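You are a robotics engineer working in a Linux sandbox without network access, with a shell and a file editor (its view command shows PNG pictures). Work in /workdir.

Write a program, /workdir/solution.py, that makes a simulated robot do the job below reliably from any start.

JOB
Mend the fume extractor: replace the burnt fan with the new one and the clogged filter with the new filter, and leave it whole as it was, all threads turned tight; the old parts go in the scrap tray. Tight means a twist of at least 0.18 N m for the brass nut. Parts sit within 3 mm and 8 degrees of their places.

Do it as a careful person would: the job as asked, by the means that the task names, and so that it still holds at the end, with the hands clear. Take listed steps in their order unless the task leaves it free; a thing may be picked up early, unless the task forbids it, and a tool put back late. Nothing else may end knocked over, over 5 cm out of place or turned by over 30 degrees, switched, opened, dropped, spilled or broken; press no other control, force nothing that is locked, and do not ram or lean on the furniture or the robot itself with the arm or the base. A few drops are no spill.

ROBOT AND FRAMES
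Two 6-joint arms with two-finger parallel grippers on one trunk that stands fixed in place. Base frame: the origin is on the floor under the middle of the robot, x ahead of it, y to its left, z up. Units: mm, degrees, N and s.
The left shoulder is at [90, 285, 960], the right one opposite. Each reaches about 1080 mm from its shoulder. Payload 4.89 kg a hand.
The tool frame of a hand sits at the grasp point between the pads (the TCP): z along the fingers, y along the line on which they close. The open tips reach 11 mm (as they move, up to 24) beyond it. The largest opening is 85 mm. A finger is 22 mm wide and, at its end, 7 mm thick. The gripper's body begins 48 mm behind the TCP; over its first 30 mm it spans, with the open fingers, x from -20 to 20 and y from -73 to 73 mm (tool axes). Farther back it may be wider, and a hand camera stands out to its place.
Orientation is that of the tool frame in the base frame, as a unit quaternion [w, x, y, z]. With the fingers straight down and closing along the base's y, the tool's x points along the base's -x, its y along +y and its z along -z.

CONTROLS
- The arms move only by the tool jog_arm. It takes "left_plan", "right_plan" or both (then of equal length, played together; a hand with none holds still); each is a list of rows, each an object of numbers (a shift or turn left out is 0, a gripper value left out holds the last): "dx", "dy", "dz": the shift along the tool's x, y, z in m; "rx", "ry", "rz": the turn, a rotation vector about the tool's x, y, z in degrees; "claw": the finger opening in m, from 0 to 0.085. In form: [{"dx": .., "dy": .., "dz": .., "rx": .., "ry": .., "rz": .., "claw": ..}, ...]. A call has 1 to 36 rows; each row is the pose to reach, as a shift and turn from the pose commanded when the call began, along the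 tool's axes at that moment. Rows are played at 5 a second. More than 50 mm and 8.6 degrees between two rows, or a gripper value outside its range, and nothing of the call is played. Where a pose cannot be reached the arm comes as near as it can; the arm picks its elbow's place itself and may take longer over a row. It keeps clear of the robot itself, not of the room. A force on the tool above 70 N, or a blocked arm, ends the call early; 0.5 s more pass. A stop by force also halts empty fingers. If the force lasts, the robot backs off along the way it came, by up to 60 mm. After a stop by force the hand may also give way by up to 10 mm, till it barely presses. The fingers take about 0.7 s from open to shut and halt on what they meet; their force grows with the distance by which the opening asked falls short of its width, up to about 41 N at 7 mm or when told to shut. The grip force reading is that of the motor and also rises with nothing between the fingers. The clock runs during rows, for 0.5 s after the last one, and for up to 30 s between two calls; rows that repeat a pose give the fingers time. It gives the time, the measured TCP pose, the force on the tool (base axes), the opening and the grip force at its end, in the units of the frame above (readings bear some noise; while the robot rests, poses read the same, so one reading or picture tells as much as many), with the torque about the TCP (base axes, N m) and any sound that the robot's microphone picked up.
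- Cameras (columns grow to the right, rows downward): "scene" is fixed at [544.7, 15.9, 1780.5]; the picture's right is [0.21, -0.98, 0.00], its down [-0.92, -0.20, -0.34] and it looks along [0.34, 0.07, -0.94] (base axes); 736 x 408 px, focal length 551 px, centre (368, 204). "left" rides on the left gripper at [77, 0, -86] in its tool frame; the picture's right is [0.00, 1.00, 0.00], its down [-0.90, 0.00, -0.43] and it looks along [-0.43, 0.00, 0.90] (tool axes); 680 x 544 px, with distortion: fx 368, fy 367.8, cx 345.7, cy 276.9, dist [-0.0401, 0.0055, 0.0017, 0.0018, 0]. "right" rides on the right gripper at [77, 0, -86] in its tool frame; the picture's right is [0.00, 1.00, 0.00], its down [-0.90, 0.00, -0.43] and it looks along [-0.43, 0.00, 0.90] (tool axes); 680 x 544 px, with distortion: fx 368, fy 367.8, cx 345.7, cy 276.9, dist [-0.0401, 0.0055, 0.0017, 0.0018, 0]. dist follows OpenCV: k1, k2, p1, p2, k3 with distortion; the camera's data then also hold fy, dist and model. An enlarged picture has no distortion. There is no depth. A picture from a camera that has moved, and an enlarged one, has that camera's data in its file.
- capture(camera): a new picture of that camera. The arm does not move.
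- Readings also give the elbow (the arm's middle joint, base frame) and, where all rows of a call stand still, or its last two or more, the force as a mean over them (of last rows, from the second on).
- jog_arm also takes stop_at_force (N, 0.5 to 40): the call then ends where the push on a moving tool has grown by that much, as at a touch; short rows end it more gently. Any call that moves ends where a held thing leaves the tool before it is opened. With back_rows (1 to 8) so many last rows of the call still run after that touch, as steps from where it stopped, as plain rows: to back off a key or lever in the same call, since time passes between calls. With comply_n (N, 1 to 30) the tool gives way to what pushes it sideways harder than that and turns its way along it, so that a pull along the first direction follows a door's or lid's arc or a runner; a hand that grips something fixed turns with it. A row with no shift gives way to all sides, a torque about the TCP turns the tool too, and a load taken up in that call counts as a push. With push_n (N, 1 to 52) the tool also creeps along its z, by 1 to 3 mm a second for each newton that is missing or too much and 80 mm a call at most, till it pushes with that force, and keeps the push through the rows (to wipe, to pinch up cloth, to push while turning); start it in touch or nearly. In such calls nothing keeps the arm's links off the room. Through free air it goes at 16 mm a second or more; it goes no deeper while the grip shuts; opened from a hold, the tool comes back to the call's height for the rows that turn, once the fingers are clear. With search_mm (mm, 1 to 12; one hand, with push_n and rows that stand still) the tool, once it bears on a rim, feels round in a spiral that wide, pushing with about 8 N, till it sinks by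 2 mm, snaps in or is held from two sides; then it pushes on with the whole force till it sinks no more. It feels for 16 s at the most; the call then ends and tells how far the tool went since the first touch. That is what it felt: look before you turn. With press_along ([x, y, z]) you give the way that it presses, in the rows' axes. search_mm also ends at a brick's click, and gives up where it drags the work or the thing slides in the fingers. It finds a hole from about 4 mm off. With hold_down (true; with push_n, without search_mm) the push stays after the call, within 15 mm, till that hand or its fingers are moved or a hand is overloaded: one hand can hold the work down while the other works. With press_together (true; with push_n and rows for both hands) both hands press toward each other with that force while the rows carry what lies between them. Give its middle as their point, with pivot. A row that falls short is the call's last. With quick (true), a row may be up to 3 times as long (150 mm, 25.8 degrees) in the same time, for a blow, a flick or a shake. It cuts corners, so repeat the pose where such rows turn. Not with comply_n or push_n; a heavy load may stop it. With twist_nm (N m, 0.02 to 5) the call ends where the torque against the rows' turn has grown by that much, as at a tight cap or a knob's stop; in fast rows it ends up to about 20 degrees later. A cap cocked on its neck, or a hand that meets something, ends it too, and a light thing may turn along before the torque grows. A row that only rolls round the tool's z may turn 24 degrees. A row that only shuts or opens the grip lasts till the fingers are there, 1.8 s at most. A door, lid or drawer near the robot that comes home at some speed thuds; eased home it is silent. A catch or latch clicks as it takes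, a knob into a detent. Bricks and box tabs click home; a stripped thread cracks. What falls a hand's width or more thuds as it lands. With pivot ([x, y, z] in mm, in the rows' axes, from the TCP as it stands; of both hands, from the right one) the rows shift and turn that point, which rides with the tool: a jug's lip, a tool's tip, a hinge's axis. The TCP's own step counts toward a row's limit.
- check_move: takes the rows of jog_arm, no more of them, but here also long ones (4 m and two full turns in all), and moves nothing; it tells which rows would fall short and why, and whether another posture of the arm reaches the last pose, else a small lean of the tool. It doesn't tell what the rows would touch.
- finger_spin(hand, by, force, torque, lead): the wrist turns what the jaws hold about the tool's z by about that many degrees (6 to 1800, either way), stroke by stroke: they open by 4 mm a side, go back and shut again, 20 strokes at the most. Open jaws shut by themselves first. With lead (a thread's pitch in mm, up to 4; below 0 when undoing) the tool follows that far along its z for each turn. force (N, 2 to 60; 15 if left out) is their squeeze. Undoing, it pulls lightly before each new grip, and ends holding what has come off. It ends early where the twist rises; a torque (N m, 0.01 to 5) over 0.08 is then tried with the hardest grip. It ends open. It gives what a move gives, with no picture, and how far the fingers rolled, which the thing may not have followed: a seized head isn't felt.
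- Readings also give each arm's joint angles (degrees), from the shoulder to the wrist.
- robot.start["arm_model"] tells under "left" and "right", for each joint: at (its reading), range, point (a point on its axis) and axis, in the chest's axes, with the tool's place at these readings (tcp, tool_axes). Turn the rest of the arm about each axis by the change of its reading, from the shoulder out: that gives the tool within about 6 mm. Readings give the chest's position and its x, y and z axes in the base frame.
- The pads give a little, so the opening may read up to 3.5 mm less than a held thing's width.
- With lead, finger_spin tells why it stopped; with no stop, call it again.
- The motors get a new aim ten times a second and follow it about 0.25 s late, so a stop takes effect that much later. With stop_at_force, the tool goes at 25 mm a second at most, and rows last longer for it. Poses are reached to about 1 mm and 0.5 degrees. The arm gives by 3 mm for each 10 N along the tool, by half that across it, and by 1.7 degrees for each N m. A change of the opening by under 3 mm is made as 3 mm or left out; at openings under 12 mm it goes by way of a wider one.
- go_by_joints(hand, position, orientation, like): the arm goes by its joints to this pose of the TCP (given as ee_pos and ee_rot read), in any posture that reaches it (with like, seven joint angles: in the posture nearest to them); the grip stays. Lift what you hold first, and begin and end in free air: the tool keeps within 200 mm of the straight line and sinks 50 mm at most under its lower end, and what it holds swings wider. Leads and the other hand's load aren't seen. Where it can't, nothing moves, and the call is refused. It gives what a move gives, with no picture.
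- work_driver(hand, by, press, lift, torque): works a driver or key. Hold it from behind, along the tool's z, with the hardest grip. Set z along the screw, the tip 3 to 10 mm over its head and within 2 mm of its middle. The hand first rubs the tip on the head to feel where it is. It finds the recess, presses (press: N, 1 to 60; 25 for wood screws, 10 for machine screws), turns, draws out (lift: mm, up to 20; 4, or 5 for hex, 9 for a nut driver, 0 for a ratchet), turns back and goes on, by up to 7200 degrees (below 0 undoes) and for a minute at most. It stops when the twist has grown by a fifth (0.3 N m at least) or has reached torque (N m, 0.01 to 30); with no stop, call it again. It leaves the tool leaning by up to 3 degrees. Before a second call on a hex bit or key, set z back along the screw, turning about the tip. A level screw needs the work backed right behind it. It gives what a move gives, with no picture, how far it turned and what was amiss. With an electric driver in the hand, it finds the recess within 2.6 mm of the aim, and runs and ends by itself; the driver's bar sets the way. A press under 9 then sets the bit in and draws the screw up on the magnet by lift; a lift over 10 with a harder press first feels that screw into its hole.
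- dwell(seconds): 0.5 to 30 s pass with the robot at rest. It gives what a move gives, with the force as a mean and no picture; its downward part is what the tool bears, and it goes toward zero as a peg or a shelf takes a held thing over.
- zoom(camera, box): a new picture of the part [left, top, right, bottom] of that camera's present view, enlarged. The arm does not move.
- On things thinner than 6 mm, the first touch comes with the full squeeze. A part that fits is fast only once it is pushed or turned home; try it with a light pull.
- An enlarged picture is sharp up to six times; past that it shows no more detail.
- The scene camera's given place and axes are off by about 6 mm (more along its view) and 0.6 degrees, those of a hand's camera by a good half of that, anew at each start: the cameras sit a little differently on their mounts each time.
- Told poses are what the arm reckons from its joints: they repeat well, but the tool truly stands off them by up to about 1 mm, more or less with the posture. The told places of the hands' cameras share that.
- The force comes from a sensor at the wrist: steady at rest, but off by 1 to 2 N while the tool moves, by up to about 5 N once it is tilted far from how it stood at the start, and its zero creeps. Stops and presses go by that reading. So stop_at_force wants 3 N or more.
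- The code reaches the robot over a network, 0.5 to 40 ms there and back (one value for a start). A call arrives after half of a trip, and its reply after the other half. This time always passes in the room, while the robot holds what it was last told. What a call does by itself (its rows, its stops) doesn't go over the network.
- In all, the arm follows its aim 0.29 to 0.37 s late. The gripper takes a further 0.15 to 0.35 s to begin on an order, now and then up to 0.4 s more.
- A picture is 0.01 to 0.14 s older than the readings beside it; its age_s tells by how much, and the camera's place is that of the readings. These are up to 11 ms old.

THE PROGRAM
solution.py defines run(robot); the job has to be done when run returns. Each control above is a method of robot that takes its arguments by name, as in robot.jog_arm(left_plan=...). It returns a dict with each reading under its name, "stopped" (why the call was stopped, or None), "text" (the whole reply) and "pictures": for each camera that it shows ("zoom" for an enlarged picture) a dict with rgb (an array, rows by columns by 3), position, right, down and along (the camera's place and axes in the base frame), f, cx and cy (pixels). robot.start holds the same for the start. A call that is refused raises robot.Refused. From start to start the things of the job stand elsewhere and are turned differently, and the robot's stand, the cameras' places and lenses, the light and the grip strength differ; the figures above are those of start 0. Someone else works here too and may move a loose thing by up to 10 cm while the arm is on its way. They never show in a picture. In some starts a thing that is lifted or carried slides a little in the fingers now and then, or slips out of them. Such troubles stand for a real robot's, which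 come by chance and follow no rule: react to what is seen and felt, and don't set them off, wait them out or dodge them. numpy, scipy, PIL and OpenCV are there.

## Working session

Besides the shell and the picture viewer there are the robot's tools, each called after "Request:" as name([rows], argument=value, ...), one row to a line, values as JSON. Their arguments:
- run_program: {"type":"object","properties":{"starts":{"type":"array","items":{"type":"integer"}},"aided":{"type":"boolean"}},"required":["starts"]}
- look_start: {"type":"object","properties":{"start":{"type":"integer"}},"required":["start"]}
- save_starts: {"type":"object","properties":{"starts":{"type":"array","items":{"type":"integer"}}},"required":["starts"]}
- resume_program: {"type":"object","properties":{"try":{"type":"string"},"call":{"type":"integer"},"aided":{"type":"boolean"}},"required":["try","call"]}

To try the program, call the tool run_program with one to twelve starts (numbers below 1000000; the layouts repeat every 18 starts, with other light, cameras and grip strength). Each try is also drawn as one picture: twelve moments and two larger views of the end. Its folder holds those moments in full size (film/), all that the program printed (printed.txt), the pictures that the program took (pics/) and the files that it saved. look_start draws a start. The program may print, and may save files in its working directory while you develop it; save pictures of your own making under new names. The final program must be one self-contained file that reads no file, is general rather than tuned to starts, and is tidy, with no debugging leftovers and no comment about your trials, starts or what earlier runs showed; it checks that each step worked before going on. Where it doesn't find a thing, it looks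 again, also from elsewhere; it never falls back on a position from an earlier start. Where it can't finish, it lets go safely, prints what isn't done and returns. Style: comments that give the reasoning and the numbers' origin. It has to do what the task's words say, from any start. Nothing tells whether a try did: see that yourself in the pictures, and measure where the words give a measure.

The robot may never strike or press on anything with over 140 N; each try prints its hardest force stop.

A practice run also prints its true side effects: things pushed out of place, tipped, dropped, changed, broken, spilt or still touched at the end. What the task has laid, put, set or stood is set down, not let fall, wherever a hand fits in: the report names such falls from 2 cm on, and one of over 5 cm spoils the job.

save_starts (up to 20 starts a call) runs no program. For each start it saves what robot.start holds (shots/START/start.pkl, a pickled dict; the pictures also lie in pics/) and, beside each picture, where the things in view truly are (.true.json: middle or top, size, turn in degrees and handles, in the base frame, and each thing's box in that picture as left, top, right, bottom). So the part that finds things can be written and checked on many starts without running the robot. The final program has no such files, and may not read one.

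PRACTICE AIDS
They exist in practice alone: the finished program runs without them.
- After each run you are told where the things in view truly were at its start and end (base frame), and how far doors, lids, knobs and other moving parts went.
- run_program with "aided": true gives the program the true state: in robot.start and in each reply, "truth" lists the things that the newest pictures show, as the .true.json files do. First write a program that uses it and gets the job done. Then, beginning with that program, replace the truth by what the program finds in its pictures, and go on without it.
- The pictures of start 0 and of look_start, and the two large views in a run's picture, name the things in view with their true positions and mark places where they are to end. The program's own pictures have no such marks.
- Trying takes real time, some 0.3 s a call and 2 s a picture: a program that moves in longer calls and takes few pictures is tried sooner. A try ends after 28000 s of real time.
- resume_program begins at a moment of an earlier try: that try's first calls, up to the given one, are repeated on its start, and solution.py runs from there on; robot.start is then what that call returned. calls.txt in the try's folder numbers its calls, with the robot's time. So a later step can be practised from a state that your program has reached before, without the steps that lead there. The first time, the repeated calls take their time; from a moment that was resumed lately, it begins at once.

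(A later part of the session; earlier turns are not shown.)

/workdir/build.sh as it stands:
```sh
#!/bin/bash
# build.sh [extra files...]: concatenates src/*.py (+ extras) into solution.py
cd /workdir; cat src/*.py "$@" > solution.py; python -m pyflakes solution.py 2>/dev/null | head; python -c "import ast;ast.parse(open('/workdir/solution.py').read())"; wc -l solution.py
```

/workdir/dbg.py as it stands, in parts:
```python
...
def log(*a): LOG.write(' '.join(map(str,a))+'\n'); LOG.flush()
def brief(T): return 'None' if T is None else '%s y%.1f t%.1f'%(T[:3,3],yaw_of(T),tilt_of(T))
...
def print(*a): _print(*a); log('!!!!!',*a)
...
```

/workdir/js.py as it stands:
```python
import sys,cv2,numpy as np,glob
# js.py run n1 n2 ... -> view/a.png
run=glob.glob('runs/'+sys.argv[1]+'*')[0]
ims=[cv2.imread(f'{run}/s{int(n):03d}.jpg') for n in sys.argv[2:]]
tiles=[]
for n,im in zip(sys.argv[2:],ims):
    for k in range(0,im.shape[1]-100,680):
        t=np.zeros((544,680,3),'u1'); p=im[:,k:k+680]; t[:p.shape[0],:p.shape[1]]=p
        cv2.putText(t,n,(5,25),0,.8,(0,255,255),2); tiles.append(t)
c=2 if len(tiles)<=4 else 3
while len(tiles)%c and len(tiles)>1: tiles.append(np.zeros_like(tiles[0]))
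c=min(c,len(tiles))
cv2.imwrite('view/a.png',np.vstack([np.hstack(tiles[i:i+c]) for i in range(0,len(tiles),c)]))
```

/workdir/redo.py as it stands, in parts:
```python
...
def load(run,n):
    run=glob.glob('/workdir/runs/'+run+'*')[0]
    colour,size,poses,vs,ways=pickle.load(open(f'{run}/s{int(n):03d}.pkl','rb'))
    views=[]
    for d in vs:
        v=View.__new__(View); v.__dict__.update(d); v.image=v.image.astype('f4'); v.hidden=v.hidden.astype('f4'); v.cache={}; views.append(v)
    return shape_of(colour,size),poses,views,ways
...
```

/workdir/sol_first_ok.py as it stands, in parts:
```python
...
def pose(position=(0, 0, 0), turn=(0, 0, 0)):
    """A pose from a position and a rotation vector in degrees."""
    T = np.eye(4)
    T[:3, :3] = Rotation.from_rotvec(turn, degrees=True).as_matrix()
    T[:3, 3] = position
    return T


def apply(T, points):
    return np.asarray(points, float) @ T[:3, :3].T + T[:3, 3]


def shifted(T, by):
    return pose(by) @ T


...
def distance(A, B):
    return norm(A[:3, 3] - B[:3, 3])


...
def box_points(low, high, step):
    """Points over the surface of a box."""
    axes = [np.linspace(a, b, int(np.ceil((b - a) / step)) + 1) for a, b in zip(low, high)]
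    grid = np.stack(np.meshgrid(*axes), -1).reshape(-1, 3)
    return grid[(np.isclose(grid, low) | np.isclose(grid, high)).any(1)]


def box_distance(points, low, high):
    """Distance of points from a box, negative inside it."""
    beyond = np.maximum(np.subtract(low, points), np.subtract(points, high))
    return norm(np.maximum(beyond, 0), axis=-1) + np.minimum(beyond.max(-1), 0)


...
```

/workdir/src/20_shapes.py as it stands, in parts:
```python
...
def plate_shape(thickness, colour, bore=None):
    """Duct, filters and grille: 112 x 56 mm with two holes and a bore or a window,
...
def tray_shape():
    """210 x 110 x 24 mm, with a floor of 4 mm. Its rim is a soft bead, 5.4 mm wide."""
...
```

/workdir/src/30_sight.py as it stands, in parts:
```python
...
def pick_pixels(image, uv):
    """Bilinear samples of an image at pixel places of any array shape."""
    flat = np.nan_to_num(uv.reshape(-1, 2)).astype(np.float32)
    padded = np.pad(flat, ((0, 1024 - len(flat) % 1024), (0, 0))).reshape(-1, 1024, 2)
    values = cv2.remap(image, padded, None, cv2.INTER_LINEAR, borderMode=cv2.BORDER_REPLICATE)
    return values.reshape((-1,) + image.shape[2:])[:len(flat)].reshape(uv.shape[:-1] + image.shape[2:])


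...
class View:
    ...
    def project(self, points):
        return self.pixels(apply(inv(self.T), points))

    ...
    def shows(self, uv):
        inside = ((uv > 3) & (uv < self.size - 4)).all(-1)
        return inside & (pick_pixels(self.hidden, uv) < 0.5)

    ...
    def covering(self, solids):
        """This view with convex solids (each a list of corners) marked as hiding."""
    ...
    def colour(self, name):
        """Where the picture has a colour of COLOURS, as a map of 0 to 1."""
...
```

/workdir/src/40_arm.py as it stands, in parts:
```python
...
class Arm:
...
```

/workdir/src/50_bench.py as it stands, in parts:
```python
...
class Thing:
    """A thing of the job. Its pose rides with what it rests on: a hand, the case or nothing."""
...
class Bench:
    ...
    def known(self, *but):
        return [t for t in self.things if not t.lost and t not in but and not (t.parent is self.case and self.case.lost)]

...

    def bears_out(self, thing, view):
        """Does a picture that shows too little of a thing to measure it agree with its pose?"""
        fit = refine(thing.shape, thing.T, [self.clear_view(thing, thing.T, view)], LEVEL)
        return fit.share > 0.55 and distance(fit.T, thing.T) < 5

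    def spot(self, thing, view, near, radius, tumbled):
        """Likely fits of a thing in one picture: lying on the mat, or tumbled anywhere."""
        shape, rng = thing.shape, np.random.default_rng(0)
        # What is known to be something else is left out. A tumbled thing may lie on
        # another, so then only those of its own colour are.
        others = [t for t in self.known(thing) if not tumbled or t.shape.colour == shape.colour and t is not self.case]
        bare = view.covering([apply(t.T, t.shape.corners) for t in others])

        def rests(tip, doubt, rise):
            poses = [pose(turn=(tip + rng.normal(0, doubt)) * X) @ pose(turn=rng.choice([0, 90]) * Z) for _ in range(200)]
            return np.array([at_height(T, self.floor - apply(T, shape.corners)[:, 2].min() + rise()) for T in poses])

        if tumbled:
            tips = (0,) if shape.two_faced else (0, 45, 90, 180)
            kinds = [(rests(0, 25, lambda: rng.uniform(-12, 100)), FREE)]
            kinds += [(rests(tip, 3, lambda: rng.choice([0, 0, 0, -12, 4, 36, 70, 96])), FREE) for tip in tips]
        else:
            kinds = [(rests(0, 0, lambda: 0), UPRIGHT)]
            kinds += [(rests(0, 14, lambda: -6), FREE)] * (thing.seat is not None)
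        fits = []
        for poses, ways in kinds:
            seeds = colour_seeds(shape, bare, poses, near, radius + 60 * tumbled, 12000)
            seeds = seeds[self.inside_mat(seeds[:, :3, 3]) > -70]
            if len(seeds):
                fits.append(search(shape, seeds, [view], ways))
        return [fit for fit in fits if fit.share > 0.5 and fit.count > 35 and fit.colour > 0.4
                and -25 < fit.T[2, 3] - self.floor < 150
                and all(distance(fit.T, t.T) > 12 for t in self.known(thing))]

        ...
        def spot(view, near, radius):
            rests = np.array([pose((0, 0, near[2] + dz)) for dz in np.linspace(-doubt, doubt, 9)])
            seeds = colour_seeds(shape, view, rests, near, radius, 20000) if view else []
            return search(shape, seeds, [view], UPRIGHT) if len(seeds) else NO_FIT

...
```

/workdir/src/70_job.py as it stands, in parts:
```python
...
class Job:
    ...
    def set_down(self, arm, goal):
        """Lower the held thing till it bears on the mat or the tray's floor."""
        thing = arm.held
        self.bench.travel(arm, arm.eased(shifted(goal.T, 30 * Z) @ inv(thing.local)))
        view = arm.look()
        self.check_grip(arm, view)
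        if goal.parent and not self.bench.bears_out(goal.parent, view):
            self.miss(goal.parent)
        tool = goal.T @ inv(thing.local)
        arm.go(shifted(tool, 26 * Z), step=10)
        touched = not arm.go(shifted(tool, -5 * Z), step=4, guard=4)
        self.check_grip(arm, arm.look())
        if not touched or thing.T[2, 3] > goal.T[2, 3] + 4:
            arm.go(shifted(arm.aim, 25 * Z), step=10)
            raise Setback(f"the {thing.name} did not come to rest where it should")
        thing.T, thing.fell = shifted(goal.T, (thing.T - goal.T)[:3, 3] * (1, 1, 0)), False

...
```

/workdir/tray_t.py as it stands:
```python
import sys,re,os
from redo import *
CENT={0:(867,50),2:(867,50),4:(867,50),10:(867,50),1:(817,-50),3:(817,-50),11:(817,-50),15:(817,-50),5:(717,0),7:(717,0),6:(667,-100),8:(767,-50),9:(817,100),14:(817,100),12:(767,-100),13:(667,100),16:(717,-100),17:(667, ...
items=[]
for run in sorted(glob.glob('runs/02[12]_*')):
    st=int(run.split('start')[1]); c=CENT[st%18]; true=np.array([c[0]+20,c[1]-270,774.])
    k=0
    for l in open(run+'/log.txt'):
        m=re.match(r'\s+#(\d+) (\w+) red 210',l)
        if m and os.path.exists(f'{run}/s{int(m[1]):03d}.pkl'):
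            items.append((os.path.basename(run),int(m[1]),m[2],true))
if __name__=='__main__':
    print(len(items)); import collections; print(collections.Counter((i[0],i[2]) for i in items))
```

```bash
cd /workdir && cat > tray_t3.py <<'E'
from tray_t import *
sh=tray_shape()
def strays(T,view):
    half=sh.half
    pts=np.stack(np.meshgrid(np.arange(-half[0]-30,half[0]+31,3),np.arange(-half[1]-30,half[1]+31,3),[half[2]]),-1).reshape(-1,3)
    uv=view.project(apply(T,pts)); d=box_distance(pts[:,:2],-half[:2],half[:2])
    seen=view.shows(uv)
    hull=view.covering([apply(T,sh.corners*1.03)]).shows(uv)
    red,grey=(pick_pixels(view.colour(c),uv) for c in ('red','grey'))
    return (red*hull).sum(),(grey*seen*(d<-5)).sum(),(red*seen*(d<-5)).sum()
for run,n,who,true in items:
    _,poses,views,ways=load(run,n)
    T=pose(np.append(true[:2],poses[0][2,3]),90*Z)
    if who=='track':
      out='%s %d'%(run,n)
      for d in ((0,0),(1.5,-1.5),(30,0),(0,30),(0,-30),(0,70),(0,-70),(-50,50)):
        out+=' | %d %d %d'%strays(shifted(T,d+(0,)),views[0])
      print(out)
E
python tray_t3.py | awk 'NR%2'
```

```text
021_start0 164 | 0 146 337 | 0 158 344 | 203 168 179 | 97 146 277 | 0 349 442 | 0 144 281 | 13 460 389 | 78 105 136
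021_start12 660 | 0 7 505 | 0 5 564 | 257 64 340 | 190 7 328 | 0 239 596 | 13 12 322 | 142 340 432 | 126 64 164
021_start9 190 | 0 5 417 | 0 3 344 | 203 104 286 | 0 300 450 | 183 5 259 | 115 463 322 | 93 5 165 | 93 671 245
022_start37 96 | 0 0 817 | 0 0 804 | 324 88 570 | 203 3 668 | 264 264 551 | 67 1 558 | 165 331 333 | 209 206 337
022_start37 139 | 0 2 780 | 0 0 796 | 326 111 543 | 299 274 488 | 199 2 645 | 134 367 321 | 62 0 568 | 330 679 234
022_start37 204 | 0 0 821 | 0 0 819 | 302 87 600 | 204 5 680 | 273 264 554 | 67 14 575 | 166 331 341 | 214 224 350
022_start45 112 | 0 92 411 | 0 74 361 | 201 156 228 | 0 335 477 | 217 92 224 | 15 742 417 | 3 82 216 | 107 694 287
022_start45 154 | 0 0 574 | 0 4 572 | 242 133 413 | 0 52 574 | 0 0 574 | 0 397 552 | 166 1 330 | 136 553 311
022_start49 93 | 0 0 684 | 5 0 725 | 263 109 480 | 0 92 688 | 17 0 671 | 315 482 300 | 1 0 688 | 241 528 324
022_start49 138 | 0 68 610 | 0 76 641 | 260 180 422 | 0 68 610 | 0 68 610 | 163 85 375 | 0 58 582 | 170 334 322
022_start49 204 | 0 67 601 | 0 83 634 | 253 178 425 | 0 67 600 | 0 67 601 | 166 86 357 | 0 73 582 | 171 336 308
022_start49 270 | 0 68 594 | 0 70 626 | 244 179 428 | 0 68 593 | 0 68 594 | 184 81 347 | 0 64 572 | 171 352 291
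022_start49 331 | 0 166 510 | 0 191 536 | 245 189 314 | 215 166 303 | 0 394 602 | 8 164 291 | 122 414 460 | 115 105 127
022_start49 401 | 0 165 525 | 0 192 531 | 247 180 326 | 215 165 302 | 0 394 619 | 9 160 281 | 121 413 466 | 119 106 126
022_start49 479 | 0 167 515 | 0 192 552 | 249 189 319 | 214 167 301 | 0 390 609 | 8 163 287 | 130 401 458 | 122 121 155
022_start52 129 | 0 11 462 | 0 0 512 | 232 40 293 | 217 11 260 | 0 245 557 | 9 12 252 | 78 338 462 | 108 43 124
022_start52 193 | 0 142 622 | 0 127 598 | 275 213 443 | 0 142 622 | 0 142 622 | 173 138 375 | 2 134 592 | 174 515 294
022_start52 253 | 0 9 478 | 0 1 522 | 236 48 309 | 216 9 276 | 0 242 574 | 9 10 268 | 107 335 453 | 113 50 121
022_start52 320 | 0 0 605 | 0 0 615 | 274 94 419 | 0 0 605 | 0 0 605 | 173 0 348 | 3 5 584 | 175 449 300
022_start52 389 | 0 196 473 | 0 231 501 | 232 229 302 | 215 196 272 | 0 430 568 | 8 192 262 | 88 427 449 | 112 169 116
022_start52 453 | 0 216 473 | 0 217 518 | 234 231 300 | 218 216 270 | 0 450 569 | 9 213 264 | 89 432 460 | 113 156 126
022_start53 120 | 0 282 532 | 0 282 560 | 265 301 329 | 214 282 332 | 0 499 623 | 6 283 321 | 144 473 466 | 119 216 165
022_start53 184 | 0 269 524 | 0 266 536 | 255 303 338 | 213 269 328 | 0 485 616 | 6 267 326 | 144 467 439 | 112 217 151
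022_start53 251 | 0 237 530 | 0 263 559 | 258 265 329 | 214 237 334 | 0 453 622 | 5 250 334 | 148 456 446 | 113 199 160
022_start53 311 | 0 286 542 | 0 316 550 | 269 310 335 | 196 286 358 | 0 491 634 | 5 300 348 | 149 477 457 | 122 225 168
022_start53 371 | 0 281 537 | 0 297 549 | 262 312 347 | 213 281 340 | 0 484 630 | 5 296 340 | 147 464 441 | 114 221 163
022_start53 443 | 0 266 537 | 0 285 573 | 262 302 347 | 215 266 339 | 0 473 630 | 6 272 330 | 150 464 463 | 122 216 155
```

```bash
cd /workdir && cat > ed.py <<'E'
def edit(p,*pairs):
    s=open(p).read()
    for a,b in pairs:
        assert s.count(a)==1,(p,s.count(a),a)
        s=s.replace(a,b)
    open(p,'w').write(s)
def between(p,a,b):
    s=open(p).read(); i=s.index(a); return s[i:s.index(b,i)]
E
python - <<'E'
from ed import *
p='src/50_bench.py'
edit(p,(between(p,'    def bears_out','    def spot(self'),'''    def tray_in_place(self, view):
        """From close by too little of the tray shows to measure it. But its colour
        must fill the place where it was, and not show in a band round that."""
        tray = self.tray
        view = view.covering([apply(t.T, t.shape.corners) for t in self.known(tray) if distance(t.T, tray.T) < 150])
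        half = tray.shape.half * (1, 1, 0)
        spots = box_points(-half - (30, 30, 0), half + (30, 30, 0), 3) + tray.shape.half * Z
        uv = view.project(apply(tray.T, spots))
        red = pick_pixels(view.colour(tray.shape.colour), uv)
        inside = view.shows(uv) & (box_distance(spots[:, :2], -half[:2], half[:2]) < -5)
        outside = view.covering([apply(tray.T, 1.05 * tray.shape.corners)]).shows(uv)
        return red[inside].sum() > 0.6 * inside.sum() and red[outside].sum() < 0.1 * inside.sum()

'''))
edit('src/70_job.py',("if goal.parent and not self.bench.bears_out(goal.parent, view):","if goal.parent and not self.bench.tray_in_place(view):"))
s=open('dbg.py').read()
s+='''
_tip=Bench.tray_in_place
def tray_in_place(self,view):
    r=_tip(self,view); log('   tray_in_place',r)
    if not r: pickle.dump((dict(view.__dict__,cache={}),[(t.name,t.T) for t in self.known()]),open('tip%03d.pkl'%_n[0],'wb'))
    return r
Bench.tray_in_place=tray_in_place
'''
open('dbg.py','w').write(s)
E
cat > tray_t3.py <<'E'
from tray_t import *
import types
for run,n,who,true in items:
    _,poses,views,ways=load(run,n)
    T=pose(np.append(true[:2],poses[0][2,3]),90*Z)
    if who=='track':
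      out='%s %d '%(run,n)
      for d in ((0,0),(1.5,-1.5),(30,0),(0,30),(0,-30),(0,70),(0,-70),(-50,50)):
        tray=Thing('t',tray_shape()); tray.T=shifted(T,d+(0,))
        out+='%d'%Bench.tray_in_place(types.SimpleNamespace(tray=tray,known=lambda *a:[]),views[0])
      print(out,end=' | ')
E
python tray_t3.py; ./build.sh dbg.py
```

```text
021_start0 164 00000000 | 021_start12 300 11000010 | 021_start12 660 11001100 | 021_start6 115 00000000 | 021_start9 190 00000000 | 021_start9 233 00000000 | 022_start37 96 11000100 | 022_start37 109 11000100 | 022_start37 139 11000010 | 022_start37 169 11000010 | 022_start37 204 11000100 | 022_start38 94 11011010 | 022_start45 112 00000000 | 022_start45 124 00000000 | 022_start45 154 11011000 | 022_start45 187 00000000 | 022_start49 93 11011010 | 022_start49 126 00000000 | 022_start49 138 11010000 | 022_start49 171 01000000 | 022_start49 204 11010000 | 022_start49 237 11010000 | 022_start49 270 01000000 | 022_start49 301 00000000 | 022_start49 331 00000000 | 022_start49 371 00000000 | 022_start49 401 00000000 | 022_start49 448 11010000 | 022_start49 479 00000000 | 022_start52 117 11001100 | 022_start52 129 11001100 | 022_start52 160 11011000 | 022_start52 193 11010000 | 022_start52 224 00000000 | 022_start52 253 11001100 | 022_start52 288 11001100 | 022_start52 320 11011000 | 022_start52 351 00000000 | 022_start52 389 00000000 | 022_start52 418 00000000 | 022_start52 453 00000000 | 022_start53 108 00000000 | 022_start53 120 00000000 | 022_start53 154 00000000 | 022_start53 184 00000000 | 022_start53 221 00000000 | 022_start53 251 00000000 | 022_start53 281 00000000 | 022_start53 311 00000000 | 022_start53 341 00000000 | 022_start53 371 00000000 | 022_start53 405 00000000 | 022_start53 443 00000000 | 1848 solution.py
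```

```bash
cd /workdir && cat > tray_t3.py <<'E'
from tray_t import *
import types
src=open('src/50_bench.py').read(); i=src.index('    def tray_in_place'); body=src[i:src.index('    def spot(self',i)]
import textwrap
exec(textwrap.dedent(body).replace('return red[inside].sum() >','return red[inside].mean(),inside.sum(),red[outside].sum()#'))
for run,n,who,true in items:
    _,poses,views,ways=load(run,n)
    T=pose(np.append(true[:2],poses[0][2,3]),90*Z)
    if who=='track':
      last=None
      for l in open(f'runs/{run}/log.txt'):
          m=re.match(r'\s+#(\d+) (track|confirm) tan 112 \[(.*?)\] y(\S+)',l)
          if m and int(m[1])<n and 'BAD' not in l: last=pose([float(x) for x in m[3].split()],float(m[4])*Z)
      f=Thing('f',plate_shape(16,'tan')); f.T=last
      tray=Thing('t',tray_shape()); tray.T=T
      print('%s %d %.2f %d %d'%(run[4:],n,*tray_in_place(types.SimpleNamespace(tray=tray,known=lambda *a:[f]),views[0])),end=' | ')
E
python tray_t3.py
```

```text
start0 164 0.70 483 0 | start12 300 0.97 863 0 | start12 660 0.90 600 0 | start6 115 0.59 514 0 | start9 190 0.58 778 0 | start9 233 0.49 498 0 | start37 96 0.99 846 0 | start37 109 1.00 846 0 | start37 139 0.98 840 0 | start37 169 0.98 864 0 | start37 204 1.00 861 0 | start38 94 1.00 584 0 | start45 112 0.82 521 0 | start45 124 0.83 611 0 | start45 154 0.92 659 0 | start45 187 0.86 637 0 | start49 93 0.99 735 0 | start49 126 0.83 585 0 | start49 138 0.95 674 0 | start49 171 0.91 675 0 | start49 204 0.93 676 0 | start49 237 0.93 677 0 | start49 270 0.91 677 0 | start49 301 0.83 605 0 | start49 331 0.85 593 0 | start49 371 0.85 589 0 | start49 401 0.87 599 0 | start49 448 0.90 679 0 | start49 479 0.85 633 0 | start52 117 0.78 612 0 | start52 129 0.78 629 0 | start52 160 0.93 685 0 | start52 193 0.94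 688 0 | start52 224 0.79 658 0 | start52 253 0.77 645 0 | start52 288 0.80 657 0 | start52 320 0.93 675 0 | start52 351 0.80 634 0 | start52 389 0.78 615 0 | start52 418 0.78 629 0 | start52 453 0.78 634 0 | start53 108 0.91 636 0 | start53 120 0.91 610 0 | start53 154 0.90 625 0 | start53 184 0.90 606 0 | start53 221 0.90 611 0 | start53 251 0.90 604 0 | start53 281 0.91 600 0 | start53 311 0.90 608 0 | start53 341 0.90 624 0 | start53 371 0.90 612 0 | start53 405 0.91 632 0 | start53 443 0.90 608 0 | 
```

```bash
cd /workdir && python - <<'E'
from ed import *
edit('src/50_bench.py',("red[inside].sum() > 0.6 * inside.sum()","red[inside].sum() > 0.3 * inside.sum()"),
("must fill the place where it was, and not show in a band round that.","must show in the place where it was, and not in a band round that."))
E
./build.sh dbg.py
```

```text
1848 solution.py
```

Request:
run_program(starts=[66,67,70,71,56,60,61,68])

```text
start 66: the program ran to its end; ended at 1493 s after 458 calls; force stops 0; side effects: none; picture: runs/023_start66/film.png
truly, at the start (base frame, mm): new fan middle [866.0, -6.0, 771.0], turned -128.0 degrees; fan duct middle [767.0, -100.0, 825.0], turned -90.0 degrees; new filter middle [788.0, 181.0, 770.0], turned 101.0 degrees; intake grille middle [767.0, -100.0, 853.0], turned -90.0 degrees; brass nut middle [767.0, -55.0, 866.0], turned -90.0 degrees; brass nut middle [767.0, -145.0, 866.0], turned -90.0 degrees; burnt fan middle [767.0, -100.0, 808.0], turned -90.0 degrees; clogged filter middle [767.0, -100.0, 840.0], turned -90.0 degrees; scrap top [787.0, -370.0, 766.0], turned -90.0 degrees; extractor case middle [767.0, -100.0, 816.0], turned -90.0 degrees; rechargeable battery middle [887.0, 151.0, 778.0],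 turned 21.0 degrees; rechargeable battery middle [887.0, 115.0, 778.0], turned 58.0 degrees; project board middle [732.0, -100.0, 756.0], turned -90.0 degrees; rechargeable battery middle [887.0, 79.0, 778.0], turned 95.0 degrees
truly, at the end (base frame, mm): new fan middle [767.0, -100.0, 808.0], turned -90.0 degrees; fan duct middle [767.0, -100.0, 825.0], turned -90.0 degrees; new filter middle [768.0, -100.0, 840.0], turned 90.0 degrees; intake grille middle [767.0, -100.0, 853.0], turned -90.0 degrees; brass nut middle [767.0, -55.0, 866.0], turned -43.0 degrees; brass nut middle [767.0, -145.0, 866.0], turned -115.0 degrees; burnt fan middle [787.0, -303.0, 776.0], turned -90.0 degrees; clogged filter middle [784.0, -407.0, 774.0], turned -90.0 degrees; scrap top [787.0, -370.0, 766.0], turned -90.0 degrees; blue press top middle [731.0, -593.0, 850.0], turned to 0.0 degrees (shut 0.0, open 20.0); gel bottle cap middle [731.0, -593.0, 836.0], turned 154.0 degrees; hand gel bottle middle [731.0, -593.0, 794.0], turned 154.0 degrees
truly, parts that move: blue press top turns from 0 (shut) to 20 (open) degrees: 0 at the start, 0 to 0 on the way, 0 at the end; test button slides from 0 (shut) to 2 (open) mm: -0 at the start, -0 to -0 on the way, -0 at the end
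The extractor is mended.

start 67: the program ran to its end; ended at 1514 s after 453 calls; force stops 0; side effects: none; picture: runs/023_start67/film.png
truly, at the start (base frame, mm): new fan middle [552.0, 236.0, 772.0], turned -43.0 degrees; fan duct middle [667.0, 100.0, 825.0], turned -90.0 degrees; new filter middle [676.0, 280.0, 770.0], turned -29.0 degrees; intake grille middle [667.0, 100.0, 853.0], turned -90.0 degrees; brass nut middle [667.0, 145.0, 866.0], turned -90.0 degrees; brass nut middle [667.0, 55.0, 866.0], turned -90.0 degrees; burnt fan middle [667.0, 100.0, 808.0], turned -90.0 degrees; clogged filter middle [667.0, 100.0, 840.0], turned -90.0 degrees; scrap top [687.0, -170.0, 766.0], turned -90.0 degrees; rechargeable battery middle [787.0, 315.0, 778.0], turned 58.0 degrees; rechargeable battery middle [787.0, 351.0, 778.0], turned 21.0 degrees; rechargeable battery middle [787.0, 279.0, 778.0], turned 95.0 degrees; extractor case middle [667.0, 100.0, 816.0], turned -90.0 degrees; rechargeable battery middle [823.0, 315.0, 778.0], turned -53.0 degrees; rechargeable battery middle [823.0, 351.0, 778.0], turned -90.0 degrees; battery rack middle [805.0, 315.0, 761.0], turned -90.0 degrees
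truly, at the end (base frame, mm): fan duct middle [666.0, 101.0, 825.0], turned -90.0 degrees; new filter middle [666.0, 100.0, 840.0], turned -90.0 degrees; intake grille middle [666.0, 100.0, 853.0], turned -89.0 degrees; brass nut middle [666.0, 145.0, 866.0], turned 165.0 degrees; brass nut middle [666.0, 55.0, 866.0], turned -34.0 degrees; burnt fan middle [687.0, -103.0, 776.0], turned -90.0 degrees; clogged filter middle [687.0, -206.0, 774.0], turned -90.0 degrees; scrap top [687.0, -170.0, 766.0], turned -90.0 degrees; blue press top middle [631.0, -393.0, 850.0], turned to 0.0 degrees (shut 0.0, open 20.0); gel bottle cap middle [631.0, -393.0, 836.0], turned 154.0 degrees; hand gel bottle middle [631.0, -393.0, 794.0], turned 154.0 degrees
truly, parts that move: blue press top turns from 0 (shut) to 20 (open) degrees: 0 at the start, 0 to 0 on the way, 0 at the end
The extractor is mended.

start 70: the program ran to its end; ended at 1460 s after 456 calls; force stops 0; side effects: none; picture: runs/023_start70/film.png
truly, at the start (base frame, mm): new fan middle [669.0, 209.0, 772.0], turned 173.0 degrees; fan duct middle [717.0, -100.0, 825.0], turned -90.0 degrees; new filter middle [743.0, 46.0, 770.0], turned -3.0 degrees; intake grille middle [717.0, -100.0, 853.0], turned -90.0 degrees; brass nut middle [717.0, -55.0, 866.0], turned -90.0 degrees; brass nut middle [717.0, -145.0, 866.0], turned -90.0 degrees; burnt fan middle [717.0, -100.0, 808.0], turned -90.0 degrees; clogged filter middle [717.0, -100.0, 840.0], turned -90.0 degrees; scrap top [737.0, -370.0, 766.0], turned -90.0 degrees; extractor case middle [717.0, -100.0, 816.0], turned -90.0 degrees; scrap tray middle [737.0, -370.0, 774.0], turned -90.0 degrees; project board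 middle [682.0, -100.0, 756.0], turned -90.0 degrees; blue press top middle [681.0, -593.0, 850.0], turned to 0.0 degrees (shut 0.0, open 20.0); gel bottle cap middle [681.0, -593.0, 836.0], turned 154.0 degrees; rechargeable battery middle [837.0, 115.0, 778.0], turned 58.0 degrees; rechargeable battery middle [837.0, 151.0, 778.0], turned 21.0 degrees
truly, at the end (base frame, mm): new fan middle [716.0, -101.0, 808.0], turned -180.0 degrees; fan duct middle [716.0, -100.0, 825.0], turned -90.0 degrees; new filter middle [717.0, -100.0, 840.0], turned -90.0 degrees; intake grille middle [716.0, -100.0, 853.0], turned -89.0 degrees; brass nut middle [716.0, -56.0, 866.0], turned -121.0 degrees; brass nut middle [717.0, -146.0, 866.0], turned -114.0 degrees; burnt fan middle [738.0, -437.0, 776.0], turned -90.0 degrees; clogged filter middle [738.0, -334.0, 774.0], turned -90.0 degrees; scrap top [737.0, -370.0, 766.0], turned -90.0 degrees; blue press top middle [681.0, -593.0, 850.0], turned to 0.0 degrees (shut 0.0, open 20.0); gel bottle cap middle [681.0, -593.0, 836.0], turned 154.0 degrees; hand gel bottle middle [681.0, -593.0, 794.0], turned 154.0 degrees; scrap tray middle [737.0, -370.0, 774.0], turned -90.0 degrees
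truly, parts that move: blue press top turns from 0 (shut) to 20 (open) degrees: 0 at the start, 0 to 0 on the way, 0 at the end
The extractor is mended.

start 71: the program ran to its end; ended at 1503 s after 461 calls; force stops 0; side effects: none; picture: runs/023_start71/film.png
truly, at the start (base frame, mm): new fan middle [681.0, 182.0, 772.0], turned -44.0 degrees; fan duct middle [667.0, 50.0, 825.0], turned -90.0 degrees; new filter middle [668.0, 306.0, 770.0], turned 76.0 degrees; intake grille middle [667.0, 50.0, 853.0], turned -90.0 degrees; brass nut middle [667.0, 95.0, 866.0], turned -90.0 degrees; brass nut middle [667.0, 5.0, 866.0], turned -90.0 degrees; burnt fan middle [667.0, 50.0, 808.0], turned -90.0 degrees; clogged filter middle [667.0, 50.0, 840.0], turned -90.0 degrees; scrap top [687.0, -220.0, 766.0], turned -90.0 degrees; scrap tray middle [687.0, -220.0, 774.0], turned -90.0 degrees; rechargeable battery middle [787.0, 301.0, 778.0], turned 21.0 degrees; circuit board middle [805.0, 445.0, 757.0], turned -90.0 degrees; rechargeable battery middle [787.0, 265.0, 778.0], turned 58.0 degrees; rechargeable battery middle [823.0, 301.0, 778.0], turned -90.0 degrees; extractor case middle [667.0, 50.0, 816.0], turned -90.0 degrees; blue press top middle [631.0, -443.0, 850.0], turned to 0.0 degrees (shut 0.0, open 20.0)
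truly, at the end (base frame, mm): fan duct middle [666.0, 51.0, 825.0], turned -90.0 degrees; new filter middle [667.0, 51.0, 840.0], turned 90.0 degrees; intake grille middle [667.0, 50.0, 853.0], turned -90.0 degrees; brass nut middle [667.0, 95.0, 866.0], turned -33.0 degrees; brass nut middle [666.0, 5.0, 866.0], turned -117.0 degrees; burnt fan middle [685.0, -288.0, 776.0], turned -90.0 degrees; clogged filter middle [687.0, -184.0, 774.0], turned -91.0 degrees; scrap top [687.0, -220.0, 766.0], turned -90.0 degrees; blue press top middle [631.0, -443.0, 850.0], turned to 0.0 degrees (shut 0.0, open 20.0); gel bottle cap middle [631.0, -443.0, 836.0], turned 154.0 degrees; hand gel bottle middle [631.0, -443.0, 794.0], turned 154.0 degrees
truly, parts that move: blue press top turns from 0 (shut) to 20 (open) degrees: 0 at the start, 0 to 0 on the way, 0 at the end
The extractor is mended.

start 56: the program ran to its end; ended at 1525 s after 464 calls; force stops 0; side effects: none; picture: runs/023_start56/film.png
truly, at the start (base frame, mm): new fan middle [802.0, 176.0, 772.0], turned 106.0 degrees; fan duct middle [867.0, 50.0, 825.0], turned -90.0 degrees; new filter middle [917.0, 257.0, 770.0], turned -79.0 degrees; intake grille middle [867.0, 50.0, 853.0], turned -90.0 degrees; brass nut middle [867.0, 95.0, 866.0], turned -90.0 degrees; brass nut middle [867.0, 5.0, 866.0], turned -90.0 degrees; burnt fan middle [867.0, 50.0, 808.0], turned -90.0 degrees; clogged filter middle [867.0, 50.0, 840.0], turned -90.0 degrees; scrap top [887.0, -220.0, 766.0], turned -90.0 degrees
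truly, at the end (base frame, mm): new fan middle [866.0, 50.0, 808.0], turned 90.0 degrees; fan duct middle [866.0, 49.0, 825.0], turned -90.0 degrees; new filter middle [866.0, 49.0, 840.0], turned -90.0 degrees; intake grille middle [866.0, 49.0, 853.0], turned -90.0 degrees; brass nut middle [866.0, 95.0, 866.0], turned 166.0 degrees; brass nut middle [866.0, 5.0, 866.0], turned 20.0 degrees; burnt fan middle [886.0, -287.0, 776.0], turned -90.0 degrees; clogged filter middle [887.0, -184.0, 774.0], turned -90.0 degrees; scrap top [887.0, -220.0, 766.0], turned -90.0 degrees; blue press top middle [831.0, -443.0, 850.0], turned to 0.0 degrees (shut 0.0, open 20.0); gel bottle cap middle [831.0, -443.0, 836.0], turned 154.0 degrees
truly, parts that move: blue press top turns from 0 (shut) to 20 (open) degrees: 0 at the start, 0 to 0 on the way, 0 at the end
The extractor is mended.

start 60: the program ran to its end; ended at 1497 s after 454 calls; force stops 0; side effects: none; picture: runs/023_start60/film.png
truly, at the start (base frame, mm): new fan middle [551.0, -93.0, 772.0], turned 2.0 degrees; fan duct middle [667.0, -100.0, 825.0], turned -90.0 degrees; new filter middle [579.0, 83.0, 770.0], turned -97.0 degrees; intake grille middle [667.0, -100.0, 853.0], turned -90.0 degrees; brass nut middle [667.0, -55.0, 866.0], turned -90.0 degrees; brass nut middle [667.0, -145.0, 866.0], turned -90.0 degrees; burnt fan middle [667.0, -100.0, 808.0], turned -90.0 degrees; clogged filter middle [667.0, -100.0, 840.0], turned -90.0 degrees; scrap top [687.0, -370.0, 766.0], turned -90.0 degrees; scrap tray middle [687.0, -370.0, 774.0], turned -90.0 degrees; blue press top middle [631.0, -593.0, 850.0], turned to 0.0 degrees (shut 0.0, open 20.0); gel bottle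 cap middle [631.0, -593.0, 836.0], turned 154.0 degrees; hand gel bottle middle [631.0, -593.0, 794.0], turned 154.0 degrees; extractor case middle [667.0, -100.0, 816.0], turned -90.0 degrees; project board middle [632.0, -100.0, 756.0], turned -90.0 degrees; rechargeable battery middle [787.0, 115.0, 778.0], turned 58.0 degrees
truly, at the end (base frame, mm): new fan middle [667.0, -100.0, 808.0], turned 0.0 degrees; fan duct middle [667.0, -101.0, 825.0], turned -90.0 degrees; new filter middle [667.0, -100.0, 840.0], turned -91.0 degrees; intake grille middle [667.0, -100.0, 853.0], turned -90.0 degrees; brass nut middle [667.0, -55.0, 866.0], turned -124.0 degrees; brass nut middle [666.0, -145.0, 866.0], turned -128.0 degrees; burnt fan middle [686.0, -437.0, 776.0], turned -90.0 degrees; clogged filter middle [688.0, -335.0, 774.0], turned -90.0 degrees; scrap top [687.0, -370.0, 766.0], turned -90.0 degrees; blue press top middle [631.0, -593.0, 850.0], turned to 0.0 degrees (shut 0.0, open 20.0); gel bottle cap middle [631.0, -593.0, 836.0], turned 154.0 degrees; hand gel bottle middle [631.0, -593.0, 794.0], turned 154.0 degrees; scrap tray middle [687.0, -370.0, 774.0], turned -90.0 degrees
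truly, parts that move: blue press top turns from 0 (shut) to 20 (open) degrees: 0 at the start, 0 to 0 on the way, 0 at the end
The extractor is mended.

start 61: the program ran to its end; ended at 1500 s after 459 calls; force stops 0; side effects: none; picture: runs/023_start61/film.png
truly, at the start (base frame, mm): new fan middle [608.0, 82.0, 772.0], turned -133.0 degrees; fan duct middle [717.0, 0.0, 825.0], turned -90.0 degrees; new filter middle [676.0, 264.0, 770.0], turned -88.0 degrees; intake grille middle [717.0, 0.0, 853.0], turned -90.0 degrees; brass nut middle [717.0, 45.0, 866.0], turned -90.0 degrees; brass nut middle [717.0, -45.0, 866.0], turned -90.0 degrees; burnt fan middle [717.0, 0.0, 808.0], turned -90.0 degrees; clogged filter middle [717.0, 0.0, 840.0], turned -90.0 degrees; scrap top [737.0, -270.0, 766.0], turned -90.0 degrees; scrap tray middle [737.0, -270.0, 774.0], turned -90.0 degrees; blue press top middle [681.0, -493.0, 850.0], turned to 0.0 degrees (shut 0.0, open 20.0); gel bottle cap middle [681.0, -493.0, 836.0], turned 154.0 degrees; rechargeable battery middle [837.0, 251.0, 778.0], turned 21.0 degrees; rechargeable battery middle [837.0, 215.0, 778.0], turned 58.0 degrees; extractor case middle [717.0, 0.0, 816.0], turned -90.0 degrees; project board middle [682.0, 0.0, 756.0], turned -90.0 degrees
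truly, at the end (base frame, mm): new fan middle [716.0, 0.0, 808.0], turned -89.0 degrees; fan duct middle [716.0, 0.0, 825.0], turned -90.0 degrees; new filter middle [716.0, -1.0, 840.0], turned -90.0 degrees; intake grille middle [716.0, -1.0, 853.0], turned -90.0 degrees; brass nut middle [716.0, 45.0, 866.0], turned -108.0 degrees; brass nut middle [716.0, -45.0, 866.0], turned -49.0 degrees; burnt fan middle [737.0, -203.0, 776.0], turned -90.0 degrees; clogged filter middle [737.0, -306.0, 774.0], turned -90.0 degrees; scrap top [737.0, -270.0, 766.0], turned -90.0 degrees; blue press top middle [681.0, -493.0, 850.0], turned to 0.0 degrees (shut 0.0, open 20.0); gel bottle cap middle [681.0, -493.0, 836.0], turned 154.0 degrees; hand gel bottle middle [681.0, -493.0, 794.0], turned 154.0 degrees
truly, parts that move: blue press top turns from 0 (shut) to 20 (open) degrees: 0 at the start, 0 to 0 on the way, 0 at the end
The extractor is mended.

start 68: the program ran to its end; ended at 1560 s after 462 calls; force stops 0; side effects: none; picture: runs/023_start68/film.png
truly, at the start (base frame, mm): new fan middle [688.0, 188.0, 772.0], turned 36.0 degrees; fan duct middle [817.0, 100.0, 825.0], turned -90.0 degrees; new filter middle [784.0, 270.0, 770.0], turned -112.0 degrees; intake grille middle [817.0, 100.0, 853.0], turned -90.0 degrees; brass nut middle [817.0, 145.0, 866.0], turned -90.0 degrees; brass nut middle [817.0, 55.0, 866.0], turned -90.0 degrees; burnt fan middle [817.0, 100.0, 808.0], turned -90.0 degrees; clogged filter middle [817.0, 100.0, 840.0], turned -90.0 degrees; scrap top [837.0, -170.0, 766.0], turned -90.0 degrees; blue press top middle [781.0, -393.0, 850.0], turned to 0.0 degrees (shut 0.0, open 20.0)
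truly, at the end (base frame, mm): new fan middle [818.0, 100.0, 808.0], turned 90.0 degrees; fan duct middle [818.0, 100.0, 825.0], turned -90.0 degrees; new filter middle [818.0, 100.0, 840.0], turned -90.0 degrees; intake grille middle [818.0, 100.0, 853.0], turned -90.0 degrees; brass nut middle [817.0, 145.0, 866.0], turned -60.0 degrees; brass nut middle [818.0, 55.0, 866.0], turned -64.0 degrees; burnt fan middle [837.0, -238.0, 776.0], turned -90.0 degrees; clogged filter middle [837.0, -134.0, 774.0], turned -90.0 degrees; scrap top [837.0, -170.0, 766.0], turned -90.0 degrees; blue press top middle [781.0, -393.0, 850.0], turned to 0.0 degrees (shut 0.0, open 20.0); gel bottle cap middle [781.0, -393.0, 836.0], turned 154.0 degrees; hand gel bottle middle [781.0, -393.0, 794.0], turned 154.0 degrees
truly, parts that move: blue press top turns from 0 (shut) to 20 (open) degrees: 0 at the start, 0 to 0 on the way, 0 at the end
The extractor is mended.
```

```bash
cd /workdir; cp solution.py sol_023_dbg.py; cp -r src src_023; grep -h "off seat" runs/023_*/log.txt | tr -d '[]' | awk '{a=($3>a)?$3:a; if($4<3){b=($4>b)?$4:b; d=($4<d)?$4:d}; c=($5>c)?$5:c} END{print "max aside",a,"above",d,b,"turn",c}'; grep -h "track.*BAD\|check_grip.*BAD" runs/023_*/log.txt | cut -c1-140; grep -h "mount" runs/023_*/log.txt | awk '{print $(NF-1),$NF}' | tr '\n' ';'; python - <<'E'
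import pickle
d=pickle.load(open('/workdir/shots/1/start.pkl','rb')); print(d.keys())
E
cat shots/1/pics/*scene.true.json 2>/dev/null | head -c 900; ls shots/1 shots/1/pics
```

```text
max aside 0.9 above -0.6 1.4 turn 1.1
   #166 track white 160 [666.8  96.4 780.7] y-89.8 t0.0 s1.00 n94 c0.00 q1.00 BAD | from [666.7 101.5 780.7]
   #171 track white 160 [667.  100.  780.7] y-89.8 t0.0 s1.00 n92 c0.00 q1.00 BAD | from [666.6 101.1 780.7]
0.89 6;0.89 6;0.90 6;0.91 6;0.93 6;0.84 6;0.89 6;0.87 6;0.89 6;0.90 6;0.87 6;0.93 6;0.89 6;0.90 6;0.83 6;0.79 6;dict_keys(['stopped', 'text', 't', 'left_ee_pos', 'left_ee_rot', 'left_contact_force', 'left_moment', 'left_gripper_width', 'left_grasp_force', 'left_joint angles', 'left_elbow', 'right_ee_pos', 'right_ee_rot', 'right_contact_force', 'right_moment', 'right_gripper_width', 'right_grasp_force', 'right_joint angles', 'right_elbow', 'chest position', 'chest axes', 'pictures', 'arm_model'])
{"time_s": 0.0, "things": [{"name": "new fan", "centre": [706.0, 200.0, 772.0], "size": [50.0, 50.0, 20.0], "yaw": -132.0, "tilt": 0, "foot_top_z": [762.0, 782.0], "box": [244, 245, 275, 264]}, {"name": "fan duct", "centre": [817.0, -50.0, 825.0], "size": [112.0, 56.0, 14.0], "yaw": -90.0, "tilt": 0, "foot_top_z": [818.0, 832.0], "box": [361, 238, 430, 262]}, {"name": "new filter", "centre": [827.0, 155.0, 770.0], "size": [112.0, 56.0, 16.0], "yaw": 122.0, "tilt": 0, "foot_top_z": [762.0, 778.0], "box": [293, 237, 356, 257]}, {"name": "intake grille", "centre": [817.0, -50.0, 853.0], "size": [112.0, 56.0, 10.0], "yaw": -90.0, "tilt": 0, "foot_top_z": [848.0, 858.0], "box": [361, 218, 431, 244]}, {"name": "brass nut", "centre": [817.0, -5.0, 866.0], "size": [26.0, 26.0, 15.0], "yaw": -90.0, "tilt": 0, "foot_top_z": [858.0, 873.0], "box": [369, 211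, 384, 223]}, {"name": "brass nut", "centrshots/1:
pics
start.pkl

shots/1/pics:
000_left.json
000_left.png
000_left.true.json
000_right.json
000_right.png
000_right.true.json
000_scene.json
000_scene.png
000_scene.true.json
```

View /workdir/runs/023_start67/film.png

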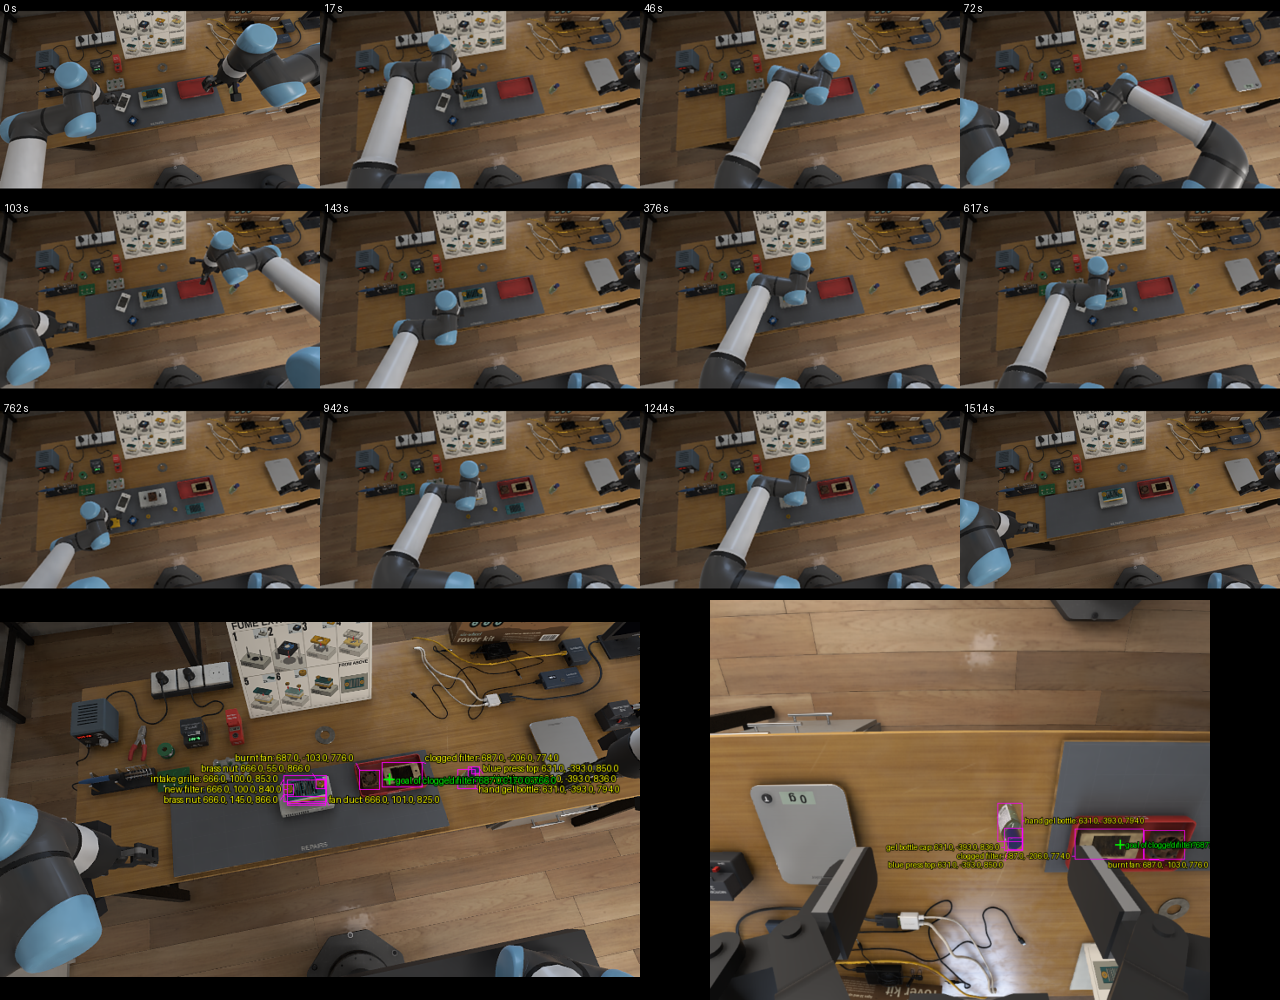

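```bash
cd /workdir && grep -l "#166 track white 160 \[666.8  96.4" runs/023_*/log.txt;  grep -l "#171 track white 160 \[667.  100.  780.7\] y-89.8 t0.0 s1.00 n92" runs/023_*/log.txt; python js.py 023_start67 165 166 167 171; grep -E "#16[3-9]|#17[0-3]" runs/023_start67/log.txt | cut -c1-130
cat > inj.py <<'E'


# ---- development only: drops at random ----
_rng=[None]; DROP=0.007
_play=Arm.play
def play(self,poses,opening=None,**options):
    if _rng[0] is None: _rng[0]=np.random.default_rng(int(self.robot.start['pictures']['scene']['rgb'].sum()))
    if self.held and opening is None and len(poses)>2 and INJ_OK(self.held):
        hit=np.nonzero(_rng[0].random(len(poses))<DROP)[0]
        if len(hit):
            thing=self.held
            if not _play(self,poses[:hit[0]+1],None,**options): return False
            log('>>>>> drop',thing.name,brief(thing.T))
            self.held=None; _play(self,[self.aim]*2,thing.shape.size[1]+8); self.held=thing
            return _play(self,[self.aim]*2,0)
    return _play(self,poses,opening,**options)
def INJ_OK(t): return True
Arm.play=play
_look=Arm.look; TRUTH={}
class Spy:
    def __init__(s,r): s.r=r
    def __getattr__(s,k):
        a=getattr(s.r,k)
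        if k!='capture': return a
        def f(**kw):
            r=a(**kw); t=r.get('truth') or []
            t=t.get('things',t) if isinstance(t,dict) else t
            TRUTH['last']=t; return r
        return f
_hunt=Bench.hunt
def hunt(self,thing,*a,**k):
    try: return _hunt(self,thing,*a,**k)
    finally:
        if self.surveyed:
            log('   HUNTED',thing.name,'LOST' if thing.lost else brief(thing.T),'TRUE',[(t['centre'],t.get('yaw'),t.get('tilt')) for t in TRUTH.get('last',[]) if thing.name.split()[-1] in t['name'] and (thing.name.split()[0] in t['name'] or 'nut' in t['name'] or len(thing.name.split())==1)])
Bench.hunt=hunt
_run=run
def run(robot): _run(Spy(robot))
E
./build.sh dbg.py inj.py
```

```text
runs/023_start67/log.txt
runs/023_start67/log.txt
   #163 check_grip yellow 26 [-0.4 -0.1 18. ] y-149.6 t179.8 s1.00 n53 c1.00 q0.99  | from [-0.5 -0.1 18.1]
   #164 track white 160 [666.7 101.5 780.7] y-90.0 t0.0 s1.00 n94 c0.57 q1.00  | from [666.3 101.5 780.7]
   #165 check_grip yellow 26 [-0.4 -0.1 17.8] y-149.6 t179.7 s1.00 n53 c1.00 q0.94  | from [-0.4 -0.1 18. ]
   #166 track white 160 [666.8  96.4 780.7] y-89.8 t0.0 s1.00 n94 c0.00 q1.00 BAD | from [666.7 101.5 780.7]
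   #167 track white 160 [666.6 101.  780.7] y-89.8 t0.0 s1.00 n94 c0.72 q1.00  | from [666.7 101.5 780.7]
   #168 track yellow 26 [666.9  56.2 872.4] y-89.8 t0.0 s1.00 n72 c1.00 q0.93  | from [666.7  56.1 872.8]
   #169 track white 160 [666.6 101.1 780.7] y-89.8 t0.0 s1.00 n94 c1.00 q1.00  | from [666.6 101.  780.7]
   #170 track yellow 26 [666.9  56.2 872. ] y-89.8 t0.0 s0.97 n70 c1.00 q0.92  | from [666.7  56.1 872.4]
   #171 track white 160 [667.  100.  780.7] y-89.8 t0.0 s1.00 n92 c0.00 q1.00 BAD | from [666.6 101.1 780.7]
   #172 track yellow 26 [667.3  56.6 872.8] y-89.8 t0.0 s0.99 n71 c1.00 q0.91  | from [667.1  55.  872. ]
   #173 track white 160 [666.5 101.5 780.7] y-89.9 t0.0 s0.93 n85 c1.00 q0.93  | from [667.  100.  780.7]
1886 solution.py
```

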